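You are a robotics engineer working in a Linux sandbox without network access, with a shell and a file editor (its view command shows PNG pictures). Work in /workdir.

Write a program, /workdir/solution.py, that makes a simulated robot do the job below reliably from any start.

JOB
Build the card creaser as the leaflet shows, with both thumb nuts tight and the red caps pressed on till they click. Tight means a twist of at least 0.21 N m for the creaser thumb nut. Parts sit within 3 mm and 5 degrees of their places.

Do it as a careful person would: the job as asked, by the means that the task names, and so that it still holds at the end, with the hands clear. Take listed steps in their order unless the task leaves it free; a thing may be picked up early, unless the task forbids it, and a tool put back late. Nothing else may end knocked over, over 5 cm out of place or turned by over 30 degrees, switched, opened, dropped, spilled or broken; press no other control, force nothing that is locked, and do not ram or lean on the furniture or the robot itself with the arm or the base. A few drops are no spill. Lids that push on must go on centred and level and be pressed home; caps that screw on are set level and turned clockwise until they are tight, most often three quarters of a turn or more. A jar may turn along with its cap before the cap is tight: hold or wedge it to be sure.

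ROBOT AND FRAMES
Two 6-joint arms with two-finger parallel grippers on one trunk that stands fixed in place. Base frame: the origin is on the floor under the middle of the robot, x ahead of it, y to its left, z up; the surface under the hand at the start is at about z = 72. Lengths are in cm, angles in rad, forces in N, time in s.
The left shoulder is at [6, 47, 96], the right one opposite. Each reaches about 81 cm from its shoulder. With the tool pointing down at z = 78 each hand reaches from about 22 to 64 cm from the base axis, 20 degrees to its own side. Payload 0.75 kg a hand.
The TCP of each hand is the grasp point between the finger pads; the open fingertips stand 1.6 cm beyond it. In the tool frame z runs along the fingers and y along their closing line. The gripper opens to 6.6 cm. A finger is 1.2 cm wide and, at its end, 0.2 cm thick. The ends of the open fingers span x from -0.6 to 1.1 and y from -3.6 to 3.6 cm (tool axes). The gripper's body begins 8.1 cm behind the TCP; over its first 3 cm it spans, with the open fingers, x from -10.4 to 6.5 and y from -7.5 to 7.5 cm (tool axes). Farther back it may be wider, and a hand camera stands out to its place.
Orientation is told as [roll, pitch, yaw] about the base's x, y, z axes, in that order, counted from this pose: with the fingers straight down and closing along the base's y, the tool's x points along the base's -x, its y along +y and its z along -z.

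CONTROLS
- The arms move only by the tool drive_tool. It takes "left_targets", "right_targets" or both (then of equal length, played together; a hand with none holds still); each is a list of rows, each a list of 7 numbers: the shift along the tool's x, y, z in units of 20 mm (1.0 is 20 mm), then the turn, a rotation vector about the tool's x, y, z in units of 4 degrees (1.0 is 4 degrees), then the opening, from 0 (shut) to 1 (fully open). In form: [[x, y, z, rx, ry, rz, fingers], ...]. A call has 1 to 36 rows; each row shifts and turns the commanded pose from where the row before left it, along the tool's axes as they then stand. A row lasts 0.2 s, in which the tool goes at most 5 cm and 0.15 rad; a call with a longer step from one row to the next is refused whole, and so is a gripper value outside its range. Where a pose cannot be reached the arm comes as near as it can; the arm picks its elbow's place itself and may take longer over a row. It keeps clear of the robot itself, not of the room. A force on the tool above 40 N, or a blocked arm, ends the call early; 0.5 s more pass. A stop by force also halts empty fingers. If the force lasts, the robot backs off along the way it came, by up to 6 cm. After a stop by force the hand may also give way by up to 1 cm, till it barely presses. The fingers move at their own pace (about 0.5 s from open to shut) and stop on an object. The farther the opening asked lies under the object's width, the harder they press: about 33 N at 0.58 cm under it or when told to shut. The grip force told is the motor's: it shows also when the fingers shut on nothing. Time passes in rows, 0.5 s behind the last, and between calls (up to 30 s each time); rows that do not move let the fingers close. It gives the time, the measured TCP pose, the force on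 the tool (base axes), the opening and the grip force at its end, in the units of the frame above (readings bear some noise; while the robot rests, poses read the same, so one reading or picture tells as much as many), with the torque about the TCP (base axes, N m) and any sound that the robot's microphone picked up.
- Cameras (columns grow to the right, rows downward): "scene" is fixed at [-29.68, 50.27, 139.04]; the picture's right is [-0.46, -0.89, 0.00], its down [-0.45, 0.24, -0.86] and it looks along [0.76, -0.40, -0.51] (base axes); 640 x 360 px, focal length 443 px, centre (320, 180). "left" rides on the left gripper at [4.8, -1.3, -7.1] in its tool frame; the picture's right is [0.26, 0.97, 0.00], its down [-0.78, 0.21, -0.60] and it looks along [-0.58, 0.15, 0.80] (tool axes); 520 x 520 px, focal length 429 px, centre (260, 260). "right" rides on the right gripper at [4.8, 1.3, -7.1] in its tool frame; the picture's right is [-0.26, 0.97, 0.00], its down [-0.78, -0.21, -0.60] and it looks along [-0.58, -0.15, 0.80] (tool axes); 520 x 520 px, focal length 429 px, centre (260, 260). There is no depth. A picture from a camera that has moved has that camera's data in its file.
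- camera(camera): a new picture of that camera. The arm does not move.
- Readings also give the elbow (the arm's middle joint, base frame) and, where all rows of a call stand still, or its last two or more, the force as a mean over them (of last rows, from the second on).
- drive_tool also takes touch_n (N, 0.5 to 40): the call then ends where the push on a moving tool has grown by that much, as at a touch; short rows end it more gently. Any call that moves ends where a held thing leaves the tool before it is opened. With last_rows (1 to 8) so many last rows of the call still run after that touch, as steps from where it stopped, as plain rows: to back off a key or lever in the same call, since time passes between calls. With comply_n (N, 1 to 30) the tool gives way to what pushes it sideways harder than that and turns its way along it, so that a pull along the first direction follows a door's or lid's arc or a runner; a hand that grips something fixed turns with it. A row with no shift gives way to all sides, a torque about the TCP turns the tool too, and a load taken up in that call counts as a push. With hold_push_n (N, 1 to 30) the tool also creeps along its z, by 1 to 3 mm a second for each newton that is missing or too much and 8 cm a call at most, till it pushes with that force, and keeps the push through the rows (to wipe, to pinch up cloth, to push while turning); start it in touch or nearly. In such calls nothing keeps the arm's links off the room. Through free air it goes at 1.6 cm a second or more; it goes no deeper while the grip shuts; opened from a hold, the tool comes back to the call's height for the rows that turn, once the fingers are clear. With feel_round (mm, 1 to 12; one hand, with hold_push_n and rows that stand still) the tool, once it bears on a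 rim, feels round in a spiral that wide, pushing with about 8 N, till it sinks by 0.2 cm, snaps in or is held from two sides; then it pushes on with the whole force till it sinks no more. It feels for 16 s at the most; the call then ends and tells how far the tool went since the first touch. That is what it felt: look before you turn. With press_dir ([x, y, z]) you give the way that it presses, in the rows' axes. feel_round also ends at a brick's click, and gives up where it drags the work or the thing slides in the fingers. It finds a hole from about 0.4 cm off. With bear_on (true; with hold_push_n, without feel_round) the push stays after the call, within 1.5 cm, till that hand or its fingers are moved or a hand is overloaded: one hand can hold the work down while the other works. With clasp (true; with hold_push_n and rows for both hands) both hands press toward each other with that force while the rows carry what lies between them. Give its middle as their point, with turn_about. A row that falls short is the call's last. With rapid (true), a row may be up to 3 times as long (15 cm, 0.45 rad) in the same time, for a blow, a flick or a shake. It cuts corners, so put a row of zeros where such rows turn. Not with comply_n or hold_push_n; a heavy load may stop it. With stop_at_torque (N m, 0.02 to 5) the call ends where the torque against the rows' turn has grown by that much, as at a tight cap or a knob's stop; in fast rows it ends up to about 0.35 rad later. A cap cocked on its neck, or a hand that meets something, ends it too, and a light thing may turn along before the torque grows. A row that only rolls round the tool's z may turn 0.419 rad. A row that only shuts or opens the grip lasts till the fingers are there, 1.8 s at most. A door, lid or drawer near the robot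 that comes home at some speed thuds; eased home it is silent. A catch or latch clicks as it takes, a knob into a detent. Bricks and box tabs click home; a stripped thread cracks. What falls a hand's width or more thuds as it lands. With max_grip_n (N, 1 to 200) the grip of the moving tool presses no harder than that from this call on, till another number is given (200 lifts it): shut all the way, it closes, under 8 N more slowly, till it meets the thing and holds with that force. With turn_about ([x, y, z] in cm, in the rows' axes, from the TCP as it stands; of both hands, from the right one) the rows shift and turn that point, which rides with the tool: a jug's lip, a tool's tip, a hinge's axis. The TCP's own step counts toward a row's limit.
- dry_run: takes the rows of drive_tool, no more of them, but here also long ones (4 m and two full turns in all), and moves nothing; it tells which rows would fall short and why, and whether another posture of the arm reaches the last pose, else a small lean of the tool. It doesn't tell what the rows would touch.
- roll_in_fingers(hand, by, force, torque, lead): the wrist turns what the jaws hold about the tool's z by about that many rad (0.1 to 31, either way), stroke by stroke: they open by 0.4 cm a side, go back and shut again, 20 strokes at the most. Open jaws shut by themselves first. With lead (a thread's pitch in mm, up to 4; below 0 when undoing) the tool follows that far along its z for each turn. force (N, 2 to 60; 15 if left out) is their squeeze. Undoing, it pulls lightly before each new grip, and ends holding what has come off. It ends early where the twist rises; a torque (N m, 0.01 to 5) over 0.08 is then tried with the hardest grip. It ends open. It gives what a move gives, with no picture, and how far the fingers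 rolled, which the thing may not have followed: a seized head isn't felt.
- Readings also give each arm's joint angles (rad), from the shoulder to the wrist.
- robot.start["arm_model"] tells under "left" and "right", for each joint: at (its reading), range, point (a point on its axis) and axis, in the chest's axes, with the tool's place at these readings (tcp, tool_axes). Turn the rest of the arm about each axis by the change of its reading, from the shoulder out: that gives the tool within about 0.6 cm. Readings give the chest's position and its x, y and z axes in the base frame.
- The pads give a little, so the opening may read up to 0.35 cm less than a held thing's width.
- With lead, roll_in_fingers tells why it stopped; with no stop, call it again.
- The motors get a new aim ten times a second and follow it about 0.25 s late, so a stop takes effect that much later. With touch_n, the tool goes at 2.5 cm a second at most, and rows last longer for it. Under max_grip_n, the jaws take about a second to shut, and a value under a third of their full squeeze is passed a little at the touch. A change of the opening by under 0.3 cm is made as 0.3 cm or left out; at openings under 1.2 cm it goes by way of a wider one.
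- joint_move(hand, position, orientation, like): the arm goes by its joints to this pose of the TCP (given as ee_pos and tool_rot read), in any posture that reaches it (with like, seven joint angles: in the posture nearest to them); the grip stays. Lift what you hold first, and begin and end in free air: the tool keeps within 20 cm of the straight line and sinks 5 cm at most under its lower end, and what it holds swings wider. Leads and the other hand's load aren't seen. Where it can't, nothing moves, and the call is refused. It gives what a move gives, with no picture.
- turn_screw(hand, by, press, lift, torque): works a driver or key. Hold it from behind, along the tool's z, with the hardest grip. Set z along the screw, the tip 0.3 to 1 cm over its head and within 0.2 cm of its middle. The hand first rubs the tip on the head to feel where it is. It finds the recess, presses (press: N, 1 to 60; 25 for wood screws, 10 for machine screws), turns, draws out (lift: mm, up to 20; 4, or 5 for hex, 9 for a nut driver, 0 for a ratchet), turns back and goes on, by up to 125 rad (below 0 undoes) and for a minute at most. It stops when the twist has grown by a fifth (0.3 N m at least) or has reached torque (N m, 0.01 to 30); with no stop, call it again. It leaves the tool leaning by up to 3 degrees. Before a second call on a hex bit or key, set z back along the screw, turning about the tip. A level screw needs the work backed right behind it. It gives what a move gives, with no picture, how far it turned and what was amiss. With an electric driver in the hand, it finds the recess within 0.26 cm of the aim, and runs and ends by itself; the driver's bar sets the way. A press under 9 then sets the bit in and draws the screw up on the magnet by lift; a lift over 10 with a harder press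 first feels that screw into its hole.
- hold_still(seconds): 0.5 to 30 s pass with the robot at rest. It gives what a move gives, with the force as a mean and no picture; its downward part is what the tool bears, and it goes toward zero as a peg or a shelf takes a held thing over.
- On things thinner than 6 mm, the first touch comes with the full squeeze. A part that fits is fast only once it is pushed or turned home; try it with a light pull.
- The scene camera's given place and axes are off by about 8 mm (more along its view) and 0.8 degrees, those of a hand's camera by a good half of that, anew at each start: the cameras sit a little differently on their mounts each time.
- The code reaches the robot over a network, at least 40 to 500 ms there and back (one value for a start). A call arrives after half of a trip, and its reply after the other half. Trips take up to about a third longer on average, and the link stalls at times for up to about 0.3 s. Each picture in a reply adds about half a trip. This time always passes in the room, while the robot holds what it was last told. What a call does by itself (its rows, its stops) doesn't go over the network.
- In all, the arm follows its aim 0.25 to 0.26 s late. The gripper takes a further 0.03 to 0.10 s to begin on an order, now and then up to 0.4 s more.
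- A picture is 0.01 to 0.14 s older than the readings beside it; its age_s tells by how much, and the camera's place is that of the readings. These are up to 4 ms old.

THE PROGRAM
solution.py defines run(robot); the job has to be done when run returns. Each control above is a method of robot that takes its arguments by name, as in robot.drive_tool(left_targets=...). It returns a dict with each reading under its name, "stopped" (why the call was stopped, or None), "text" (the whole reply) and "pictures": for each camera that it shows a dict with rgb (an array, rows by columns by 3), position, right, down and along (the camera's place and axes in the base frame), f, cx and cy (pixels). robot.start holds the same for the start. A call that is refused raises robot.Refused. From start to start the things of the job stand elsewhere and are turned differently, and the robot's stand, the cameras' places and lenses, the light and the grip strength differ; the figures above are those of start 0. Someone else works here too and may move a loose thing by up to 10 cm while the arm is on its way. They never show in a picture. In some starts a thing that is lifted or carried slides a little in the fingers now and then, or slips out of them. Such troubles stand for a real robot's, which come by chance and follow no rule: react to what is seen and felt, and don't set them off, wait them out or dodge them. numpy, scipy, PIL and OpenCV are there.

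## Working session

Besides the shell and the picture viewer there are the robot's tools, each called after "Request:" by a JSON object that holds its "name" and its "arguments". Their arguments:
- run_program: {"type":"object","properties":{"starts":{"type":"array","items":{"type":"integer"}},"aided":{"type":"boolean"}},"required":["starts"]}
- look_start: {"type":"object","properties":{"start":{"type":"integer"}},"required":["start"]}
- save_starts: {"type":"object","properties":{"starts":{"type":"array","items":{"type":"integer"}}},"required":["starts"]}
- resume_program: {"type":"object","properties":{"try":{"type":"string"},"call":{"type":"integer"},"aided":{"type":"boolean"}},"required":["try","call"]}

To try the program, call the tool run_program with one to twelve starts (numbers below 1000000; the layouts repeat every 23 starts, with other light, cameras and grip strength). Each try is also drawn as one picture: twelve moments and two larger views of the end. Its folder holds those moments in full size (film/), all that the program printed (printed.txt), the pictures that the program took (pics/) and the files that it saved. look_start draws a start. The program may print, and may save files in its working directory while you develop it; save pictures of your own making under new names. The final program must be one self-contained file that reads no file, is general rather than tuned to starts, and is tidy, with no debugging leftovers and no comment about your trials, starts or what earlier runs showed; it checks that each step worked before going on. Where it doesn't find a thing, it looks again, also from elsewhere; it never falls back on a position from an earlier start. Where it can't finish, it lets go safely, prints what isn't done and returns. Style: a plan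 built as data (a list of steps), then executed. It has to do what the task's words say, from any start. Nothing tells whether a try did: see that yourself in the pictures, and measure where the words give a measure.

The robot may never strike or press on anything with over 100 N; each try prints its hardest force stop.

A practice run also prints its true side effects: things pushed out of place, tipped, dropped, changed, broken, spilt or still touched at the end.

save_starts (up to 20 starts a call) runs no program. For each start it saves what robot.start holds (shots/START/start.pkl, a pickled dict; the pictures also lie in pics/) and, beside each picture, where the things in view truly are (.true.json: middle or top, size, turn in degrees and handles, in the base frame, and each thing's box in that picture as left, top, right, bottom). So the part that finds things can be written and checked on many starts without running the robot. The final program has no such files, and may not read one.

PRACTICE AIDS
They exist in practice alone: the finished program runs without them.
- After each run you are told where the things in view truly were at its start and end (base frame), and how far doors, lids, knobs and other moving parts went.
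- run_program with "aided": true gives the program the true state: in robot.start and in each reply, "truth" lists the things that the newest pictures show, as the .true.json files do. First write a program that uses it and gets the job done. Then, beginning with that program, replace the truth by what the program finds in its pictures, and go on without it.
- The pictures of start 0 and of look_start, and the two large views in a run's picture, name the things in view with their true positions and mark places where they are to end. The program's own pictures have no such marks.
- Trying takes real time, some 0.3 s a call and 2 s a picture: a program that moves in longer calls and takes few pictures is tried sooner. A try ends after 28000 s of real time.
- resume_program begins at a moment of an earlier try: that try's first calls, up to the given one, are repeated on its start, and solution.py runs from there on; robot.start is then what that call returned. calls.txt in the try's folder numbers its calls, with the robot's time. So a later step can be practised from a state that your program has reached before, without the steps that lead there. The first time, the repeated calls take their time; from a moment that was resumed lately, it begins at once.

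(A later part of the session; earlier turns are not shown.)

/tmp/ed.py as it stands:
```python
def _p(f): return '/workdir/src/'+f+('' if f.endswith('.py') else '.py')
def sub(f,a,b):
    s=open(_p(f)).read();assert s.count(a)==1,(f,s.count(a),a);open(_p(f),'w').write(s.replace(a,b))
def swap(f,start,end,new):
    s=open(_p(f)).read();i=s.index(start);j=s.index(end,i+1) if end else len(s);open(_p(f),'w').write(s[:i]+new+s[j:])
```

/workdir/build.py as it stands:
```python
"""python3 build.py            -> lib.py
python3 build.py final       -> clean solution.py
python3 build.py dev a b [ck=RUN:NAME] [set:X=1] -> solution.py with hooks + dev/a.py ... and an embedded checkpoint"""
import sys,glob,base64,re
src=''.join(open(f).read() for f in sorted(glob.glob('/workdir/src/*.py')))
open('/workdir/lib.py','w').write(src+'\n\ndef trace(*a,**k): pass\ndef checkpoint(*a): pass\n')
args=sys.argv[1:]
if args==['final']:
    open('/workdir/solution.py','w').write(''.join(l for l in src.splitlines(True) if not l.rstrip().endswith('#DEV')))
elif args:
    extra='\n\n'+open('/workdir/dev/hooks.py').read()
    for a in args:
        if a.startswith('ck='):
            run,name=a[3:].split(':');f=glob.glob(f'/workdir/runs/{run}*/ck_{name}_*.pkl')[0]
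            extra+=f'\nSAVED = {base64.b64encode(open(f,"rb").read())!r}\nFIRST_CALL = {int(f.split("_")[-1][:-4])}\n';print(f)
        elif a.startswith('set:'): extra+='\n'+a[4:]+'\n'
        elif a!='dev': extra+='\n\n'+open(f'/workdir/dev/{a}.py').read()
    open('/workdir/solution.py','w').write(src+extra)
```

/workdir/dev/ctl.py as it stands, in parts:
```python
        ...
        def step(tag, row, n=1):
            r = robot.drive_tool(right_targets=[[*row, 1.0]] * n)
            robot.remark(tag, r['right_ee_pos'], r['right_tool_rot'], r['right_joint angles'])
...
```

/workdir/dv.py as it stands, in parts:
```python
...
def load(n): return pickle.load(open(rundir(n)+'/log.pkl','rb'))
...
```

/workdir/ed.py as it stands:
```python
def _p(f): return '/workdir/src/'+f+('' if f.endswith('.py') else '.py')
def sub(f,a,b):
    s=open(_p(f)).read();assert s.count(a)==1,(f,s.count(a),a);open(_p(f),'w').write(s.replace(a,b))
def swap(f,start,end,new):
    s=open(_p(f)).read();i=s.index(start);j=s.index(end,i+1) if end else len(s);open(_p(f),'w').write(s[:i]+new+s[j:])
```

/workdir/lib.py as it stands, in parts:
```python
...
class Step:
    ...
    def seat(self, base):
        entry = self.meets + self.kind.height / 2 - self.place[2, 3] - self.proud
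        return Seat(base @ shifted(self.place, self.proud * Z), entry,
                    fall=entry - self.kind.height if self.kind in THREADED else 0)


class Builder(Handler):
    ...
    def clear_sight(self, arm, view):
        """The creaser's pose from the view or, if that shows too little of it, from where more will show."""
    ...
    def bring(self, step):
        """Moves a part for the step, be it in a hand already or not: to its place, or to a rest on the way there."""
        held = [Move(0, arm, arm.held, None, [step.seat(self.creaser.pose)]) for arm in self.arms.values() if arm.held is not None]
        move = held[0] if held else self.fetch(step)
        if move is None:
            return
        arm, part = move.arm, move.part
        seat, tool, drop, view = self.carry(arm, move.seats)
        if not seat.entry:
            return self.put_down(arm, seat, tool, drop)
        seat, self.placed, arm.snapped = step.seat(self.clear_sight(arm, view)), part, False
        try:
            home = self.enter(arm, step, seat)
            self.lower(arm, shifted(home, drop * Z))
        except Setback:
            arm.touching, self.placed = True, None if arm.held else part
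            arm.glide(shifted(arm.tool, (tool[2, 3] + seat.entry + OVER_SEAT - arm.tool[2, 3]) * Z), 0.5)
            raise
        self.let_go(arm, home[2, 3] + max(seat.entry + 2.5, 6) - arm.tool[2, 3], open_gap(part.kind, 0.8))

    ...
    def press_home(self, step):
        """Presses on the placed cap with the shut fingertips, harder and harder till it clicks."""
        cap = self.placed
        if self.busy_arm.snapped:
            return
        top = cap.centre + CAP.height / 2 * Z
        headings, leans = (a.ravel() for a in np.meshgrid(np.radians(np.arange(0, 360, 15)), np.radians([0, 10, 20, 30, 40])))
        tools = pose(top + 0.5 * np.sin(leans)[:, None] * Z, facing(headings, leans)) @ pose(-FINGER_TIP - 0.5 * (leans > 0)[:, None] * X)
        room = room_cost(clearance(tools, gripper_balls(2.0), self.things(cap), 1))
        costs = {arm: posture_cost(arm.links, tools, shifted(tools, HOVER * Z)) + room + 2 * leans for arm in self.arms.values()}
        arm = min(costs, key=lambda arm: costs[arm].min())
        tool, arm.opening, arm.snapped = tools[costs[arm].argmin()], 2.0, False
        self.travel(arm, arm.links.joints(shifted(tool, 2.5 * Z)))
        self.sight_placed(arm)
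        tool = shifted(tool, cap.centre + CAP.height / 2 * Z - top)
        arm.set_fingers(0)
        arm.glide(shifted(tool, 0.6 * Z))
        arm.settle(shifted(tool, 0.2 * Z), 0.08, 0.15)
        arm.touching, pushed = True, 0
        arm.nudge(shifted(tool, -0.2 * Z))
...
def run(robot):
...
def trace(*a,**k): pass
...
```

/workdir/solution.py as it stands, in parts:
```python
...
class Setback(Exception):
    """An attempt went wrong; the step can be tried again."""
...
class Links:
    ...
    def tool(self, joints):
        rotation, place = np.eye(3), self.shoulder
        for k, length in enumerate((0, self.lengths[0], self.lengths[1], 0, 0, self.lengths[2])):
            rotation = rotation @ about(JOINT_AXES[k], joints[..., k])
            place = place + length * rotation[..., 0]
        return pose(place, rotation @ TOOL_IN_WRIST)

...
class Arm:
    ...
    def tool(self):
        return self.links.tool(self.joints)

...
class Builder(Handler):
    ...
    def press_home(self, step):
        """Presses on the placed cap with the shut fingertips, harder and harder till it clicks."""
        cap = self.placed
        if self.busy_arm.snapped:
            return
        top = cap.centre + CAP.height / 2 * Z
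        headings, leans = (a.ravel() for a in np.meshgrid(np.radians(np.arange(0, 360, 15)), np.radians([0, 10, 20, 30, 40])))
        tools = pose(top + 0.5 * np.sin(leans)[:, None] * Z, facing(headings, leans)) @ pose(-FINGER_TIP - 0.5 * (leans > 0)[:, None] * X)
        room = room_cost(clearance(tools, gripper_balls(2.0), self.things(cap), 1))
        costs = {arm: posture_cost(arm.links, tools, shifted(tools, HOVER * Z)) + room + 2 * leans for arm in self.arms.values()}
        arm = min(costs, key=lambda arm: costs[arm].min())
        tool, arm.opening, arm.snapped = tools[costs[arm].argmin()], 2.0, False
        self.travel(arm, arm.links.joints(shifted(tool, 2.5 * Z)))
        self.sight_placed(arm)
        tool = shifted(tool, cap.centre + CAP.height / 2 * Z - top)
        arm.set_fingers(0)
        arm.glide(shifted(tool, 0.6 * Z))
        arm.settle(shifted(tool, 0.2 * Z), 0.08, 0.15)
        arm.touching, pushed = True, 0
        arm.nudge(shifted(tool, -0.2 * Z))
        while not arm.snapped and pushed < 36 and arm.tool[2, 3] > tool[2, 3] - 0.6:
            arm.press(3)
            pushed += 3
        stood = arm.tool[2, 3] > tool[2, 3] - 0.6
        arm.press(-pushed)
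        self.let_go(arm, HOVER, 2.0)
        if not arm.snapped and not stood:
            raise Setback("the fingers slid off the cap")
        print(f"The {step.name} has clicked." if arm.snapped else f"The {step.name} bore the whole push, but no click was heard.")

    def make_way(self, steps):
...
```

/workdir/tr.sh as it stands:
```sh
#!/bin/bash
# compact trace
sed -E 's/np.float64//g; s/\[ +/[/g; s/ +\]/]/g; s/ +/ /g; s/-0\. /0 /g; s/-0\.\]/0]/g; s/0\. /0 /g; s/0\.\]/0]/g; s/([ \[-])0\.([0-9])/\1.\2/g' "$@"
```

```bash
cd /workdir; export OMP_NUM_THREADS=1; ./tr.sh runs/043_start97/trace.txt | awk '$1>1385 && $1<1520' | grep -vE "creaser|examine|rethink" | cut -c1-130; python3 - <<'E'
from t52 import *
L,_=load('043_start97')
print([(i,c[0],c[2].get('heard')) for i,c in enumerate(L) if c[2].get('heard')])
E
```

```text
1386 3264s put [.01 -.04 .07 -.01 .01 0] [-3.2 -3.6 1.8]
1388 3268s == left cap .20 left 10.00 1
1401 3305s at pick [.05 -.06 -.06 0 .01 0] [-2.1 2.4 .7]
1402 3306s gripped 1.90 33.30 [.26 .14 -.02 0 .01 0]
1405 3312s held 1.90 .90 123 [.09 -.01 -.06 -.01 -.03 0]
1405 3312s seat .45 .70 .00 .00 8.50
1408 3318s held 1.90 .86 123 [0 0 -.02 0 0 0]
1413 3333s push 0 [-.06 -.03 .25 0] [-.02 0 -.6 .01 .02 0] [-5.7 5.4 1.1]
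1414 3334s seated [.01 -.05 .06 .01 .01 0] [3.3 -2.4 6.7]
1419 3342s check .91 71 .81 .75 [-.01 .04 .23 0 0 0]
1422 3346s placed .97 105 [-.04 2.29 9.43]
1429 3362s press 3 [.11 -.1 -.22 .01 0 0] [-1.8 1.1 6.7]
1430 3364s press 6 [.06 -.12 -.23 .01 0 0] [-2.7 1.8 9.4]
1431 3366s ! drive_tool None ['snap']
1431 3366s press 9 [.11 -.12 -.34 .01 0 0] [-2.9 2.8 13.6]
1436 3374s check .83 60 .69 .75 [0 0 .11 0 0 0]
1436 3374s == right cap 2.46 right 39.22 1
1452 3417s at pick [.05 .04 .1 0 .01 0] [6. 2.2 -2.7]
1453 3418s gripped 1.85 32.60 [.01 -.03 .26 0 .01 0]
1456 3423s held 1.85 .90 87 [.13 -.05 -.04 -.01 .03 .01]
1456 3423s seat 1.61 .70 .00 .00 41.77
1460 3434s held 1.85 .90 86 [0 -.01 0 0 .01 0]
1464 3450s push 0 [-.03 .06 .15 0] [.18 .24 .01 0 -.01 0] [-5.5 -6.5 5.3]
1469 3471s push 1 [.03 .01 .22 0] [.1 .19 .01 0 -.01 0] [-4.8 -6.1 5.1]
1476 3493s push 2 [-.06 -.09 .13 0] [.09 -.03 -.19 -.01 .01 0] [-5.3 -6.7 6.2]
1479 3499s held 1.85 .94 84 [-.02 0 .03 -.01 .1 .01]
1485 3516s push 3 [-.02 -.13 .08 0] [.15 -.02 -.19 0 0 0] [-6.8 -7.4 7.1]
1488 3529s push 4 [-.05 .01 .27 0] [.04 .03 -.18 -.01 0 0] [-3.8 -5.3 4.5]
1494 3550s push 5 [-.01 .06 .45 0] [.19 .3 -.03 .01 0 0] [-5.1 -6.9 4.]
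1500 3572s push 6 [-.06 .01 .32 .01] [-.02 -.11 -.56 0 .01 .01] [-.2 -.8 1.9]
1501 3574s seated [-.02 -.15 0 0 .01 0] [-2.2 -3. 6.1]
1508 3585s check .00 0 .00 .00 [0 0 0 0 0 0]
1512 3599s check .95 45 .82 .61 [-.12 -.02 .25 .01 .01 0]
1514 3601s check .93 45 .79 .67 [-.09 -.03 .21 .01 .01 0]
1514 3601s == feed guide 2.41 right 20.01 25
[(1431, 'drive_tool', 'snap')]
```

```bash
cd /workdir; export OMP_NUM_THREADS=1; cat > /tmp/e93.py <<'E'
from ed import *
sub('p_build','''        seat, self.placed, arm.snapped = step.seat(self.clear_sight(arm, view)), part, False
''','''        seat, self.placed = step.seat(self.clear_sight(arm, view)), part
        for each in self.arms.values():
            each.snapped = False
''')
sub('p_build','''        if self.busy_arm.snapped:
            return
''','''        if any(arm.snapped for arm in self.arms.values()):
            return print(f"The {step.name} has clicked already.")
''')
sub('p_build','''tool, arm.opening, arm.snapped = tools[costs[arm].argmin()], 2.0, False''','''tool, arm.opening = tools[costs[arm].argmin()], 2.0''')
E
cd /tmp && python3 e93.py && cd /workdir && python3 - <<'E'
import subprocess,glob,re
for d in sorted(glob.glob('/workdir/runs/043_start*')):
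    T=subprocess.run(['./tr.sh',d+'/trace.txt'],capture_output=True,text=True).stdout.splitlines()
    segs=[];cur=None
    for l in T:
        w=l.split()
        if len(w)<3: continue
        if w[2]=='stroke': cur={'lean':w[-1],'S':[]};segs.append(cur)
        elif w[2]=='placed' and cur is not None and not cur.get('done'): cur['S'].append({'z':w[-1].rstrip(']'),'t':[]})
        elif w[2]=='twist' and cur and cur['S']: cur['S'][-1]['t'].append((w[3],float(w[4]),float(w[6])))
        elif w[2]=='==' and cur is not None: cur['done']=1
    for s in segs:
        S=[x for x in s['S'] if x['t']]
        if not S: continue
        free=[t for x in S[:max(1,len(S)//2)] for _,t,_ in x['t']]
        print(d[-3:],'lean',s['lean'],'n',len(S),'free %.2f..%.2f'%(min(free),max(free)),'z',S[-1]['z'],'last',' '.join('%.2f'%t for _,t,_ in S[-1]['t'][-7:]),'stray %.2f'%S[-1]['t'][-1][2])
E
```

```text
100 lean 12.00 n 30 free -0.02..0.11 z 8.92 last 0.04 0.08 0.21 0.33 0.34 0.36 0.41 stray 0.15
101 lean 12.00 n 26 free -0.02..0.10 z 8.94 last 0.08 0.06 0.15 0.28 0.35 0.37 0.41 stray 0.06
101 lean .00 n 9 free 0.00..0.08 z 8.86 last 0.17 0.20 0.26 0.31 0.36 0.35 0.40 stray 0.06
101 lean .00 n 2 free 0.31..0.31 z 8.86 last 0.35 0.41 stray 0.04
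102 lean .00 n 10 free 0.00..0.09 z 8.93 last 0.07 0.19 0.24 0.30 0.30 0.38 0.44 stray 0.07
102 lean .00 n 9 free -0.01..0.08 z 8.88 last 0.20 0.28 0.29 0.32 0.39 0.43 stray 0.05
103 lean .00 n 10 free -0.03..0.10 z 8.84 last 0.13 0.11 0.17 0.29 0.41 0.48 stray 0.03
103 lean .00 n 11 free -0.03..0.10 z 8.92 last 0.12 0.07 0.20 0.32 0.40 0.51 stray 0.14
108 lean .00 n 10 free -0.03..0.11 z 8.98 last 0.25 0.42 0.43 stray 0.02
108 lean .00 n 9 free 0.01..0.10 z 8.97 last 0.20 0.13 0.13 0.22 0.40 0.43 stray 0.04
t93 lean .00 n 10 free 0.01..0.09 z 8.88 last 0.20 0.17 0.12 0.19 0.20 0.31 0.54 stray 0.04
t93 lean .00 n 9 free -0.01..0.11 z 8.87 last 0.11 0.22 0.36 0.45 stray 0.09
t94 lean .00 n 10 free -0.01..0.09 z 8.82 last 0.16 0.17 0.26 0.32 0.30 0.26 0.27 stray 0.39
t94 lean .00 n 10 free -0.03..0.09 z 8.97 last 0.18 0.06 0.07 0.18 0.33 0.35 0.40 stray 0.11
t95 lean .00 n 9 free 0.00..0.08 z 8.8 last 0.18 0.15 0.10 0.17 0.33 0.38 0.37 stray 0.11
t95 lean .00 n 9 free 0.00..0.10 z 8.89 last 0.26 0.27 0.35 0.37 0.44 stray 0.02
t96 lean .00 n 9 free -0.01..0.07 z 8.93 last 0.12 0.14 0.28 0.32 0.31 0.37 0.43 stray 0.04
t96 lean .00 n 9 free -0.02..0.09 z 8.92 last 0.10 0.18 0.27 0.34 0.34 0.38 0.37 stray 0.06
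t97 lean .00 n 9 free -0.02..0.08 z 8.89 last 0.43 0.37 stray 0.02
t97 lean 28.00 n 26 free -0.03..0.13 z 8.92 last 0.17 0.11 0.10 0.24 0.26 0.40 0.43 stray 0.08
t98 lean .00 n 23 free 0.00..0.09 z 8.77 last 0.10 0.26 0.37 0.42 stray 0.03
t98 lean .00 n 9 free 0.00..0.08 z 8.92 last 0.22 0.11 0.08 0.15 0.27 0.34 0.40 stray 0.19
t99 lean .00 n 10 free 0.00..0.08 z 8.91 last 0.11 0.08 0.11 0.24 0.32 0.37 0.42 stray 0.27
t99 lean .00 n 9 free 0.01..0.10 z 9.03 last 0.27 0.37 0.37 stray 0.03
```

```bash
cd /workdir; export OMP_NUM_THREADS=1; cat > /tmp/e94.py <<'E'
from ed import *
sub('p_build','''        stood = arm.tool[2, 3] > tool[2, 3] - 0.6
''','')
sub('p_build','''        if not arm.snapped and not stood:
            raise Setback("the fingers slid off the cap")
        print(f"The {step.name} has clicked." if arm.snapped else f"The {step.name} bore the whole push, but no click was heard.")
''','''        if not arm.snapped:
            raise Setback("the cap doesn't click")
        print(f"The {step.name} has clicked.")
''')
sub('p_build','''            return print(f"The {step.name} has clicked already.")
''','''            print(f"The {step.name} has clicked already.")
            return
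''')
E
cd /tmp && python3 e94.py && cd /workdir && python3 build.py final && python3 chk.py solution.py && sed -n '/def press_home/,/def make_way/p' solution.py; grep -n "snapped" solution.py | cut -c1-140; rm -rf /tmp/src_046; cp -r src /tmp/src_046; cp solution.py /tmp/solution_046.py; python3 -c "print([(s,s%23) for s in (123,127,128,129,130,132,133,134,135,136,137,138)])"
```

```text
unknown attrs []
unused ['run'] ['unpack', 'run', 'residuals', 'press_home', 'aim', 'tighten', 'apart', 'worth']
    def press_home(self, step):
        """Presses on the placed cap with the shut fingertips, harder and harder till it clicks."""
        cap = self.placed
        if any(arm.snapped for arm in self.arms.values()):
            print(f"The {step.name} has clicked already.")
            return
        top = cap.centre + CAP.height / 2 * Z
        headings, leans = (a.ravel() for a in np.meshgrid(np.radians(np.arange(0, 360, 15)), np.radians([0, 10, 20, 30, 40])))
        tools = pose(top + 0.5 * np.sin(leans)[:, None] * Z, facing(headings, leans)) @ pose(-FINGER_TIP - 0.5 * (leans > 0)[:, None] * X)
        room = room_cost(clearance(tools, gripper_balls(2.0), self.things(cap), 1))
        costs = {arm: posture_cost(arm.links, tools, shifted(tools, HOVER * Z)) + room + 2 * leans for arm in self.arms.values()}
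        arm = min(costs, key=lambda arm: costs[arm].min())
        tool, arm.opening = tools[costs[arm].argmin()], 2.0
        self.travel(arm, arm.links.joints(shifted(tool, 2.5 * Z)))
        self.sight_placed(arm)
        tool = shifted(tool, cap.centre + CAP.height / 2 * Z - top)
        arm.set_fingers(0)
        arm.glide(shifted(tool, 0.6 * Z))
        arm.settle(shifted(tool, 0.2 * Z), 0.08, 0.15)
        arm.touching, pushed = True, 0
        arm.nudge(shifted(tool, -0.2 * Z))
        while not arm.snapped and pushed < 36 and arm.tool[2, 3] > tool[2, 3] - 0.6:
            arm.press(3)
            pushed += 3
        arm.press(-pushed)
        self.let_go(arm, HOVER, 2.0)
        if not arm.snapped:
            raise Setback("the cap doesn't click")
        print(f"The {step.name} has clicked.")

    def make_way(self, steps):
512:        self.reply, self.opening, self.touching, self.snapped = robot.start, OPEN_GAP, False, False
525:        self.snapped |= "snap" in str(reply.get("heard")) or "click" in str(reply.get("heard"))
1990:            each.snapped = False
2086:        if any(arm.snapped for arm in self.arms.values()):
2104:        while not arm.snapped and pushed < 36 and arm.tool[2, 3] > tool[2, 3] - 0.6:
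2109:        if not arm.snapped:
[(123, 8), (127, 12), (128, 13), (129, 14), (130, 15), (132, 17), (133, 18), (134, 19), (135, 20), (136, 21), (137, 22), (138, 0)]
```

```bash
cd /workdir; ls; python3 chk.py 2>&1 | tail -5; diff solution.py /tmp/solution_046.py && echo same; wc solution.py
```

```text
build.py
chk.py
dev
dv.py
ed.py
exp_lib.py
fit0.py
found.pkl
kin.py
lib.py
mont.py
pics
plan1.txt
plot.py
runs
shots
shp.py
solution.py
src
start0
sv.py
t1.py
t10.py
t11.py
t12.py
t13.py
t14.py
t15.py
t16.py
t17.py
t18.py
t19.py
t2.py
t20.py
t21.py
t22.py
t23.py
t24.py
t25.py
t26.py
t27.py
t28.py
t29.py
t3.py
t30.py
t31.py
t32.py
t33.py
t34.py
t35.py
t36.py
t37.py
t38.py
t39.py
t4.py
t40.py
t41.py
t42.py
t43.py
t44.py
t45.py
t46.py
t47.py
t48.py
t49.py
t5.py
t50.py
t51.py
t52.py
t53.py
t54.py
t55.py
t56.py
t57.py
t58.py
t59.py
t6.py
t60.py
t61.py
t62.py
t63.py
t64.py
t65.py
t66.py
t67.py
t68.py
t69.py
t7.py
t70.py
t71.py
t72.py
t73.py
t74.py
t75.py
t7b.py
t8.py
t80.py
t81.py
t82.py
t83.py
t84.py
t85.py
tr.sh
truth.pkl
tv.py
v
Traceback (most recent call last):
  File "/workdir/chk.py", line 3, in <module>
    src=open(sys.argv[1]).read();tree=ast.parse(src);g={};exec(compile(src,'s','exec'),sys.modules.setdefault('m',type(sys)('m')).__dict__);g=sys.modules['m'].__dict__
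             ~~~~~~~~^^^
IndexError: list index out of range
same
  2202  13952 114718 solution.py
```

```bash
cd /workdir; python3 chk.py solution.py 2>&1 | tail -5
```

```text
unknown attrs []
unused ['run'] ['apart', 'residuals', 'press_home', 'tighten', 'aim', 'unpack', 'worth', 'run']
```

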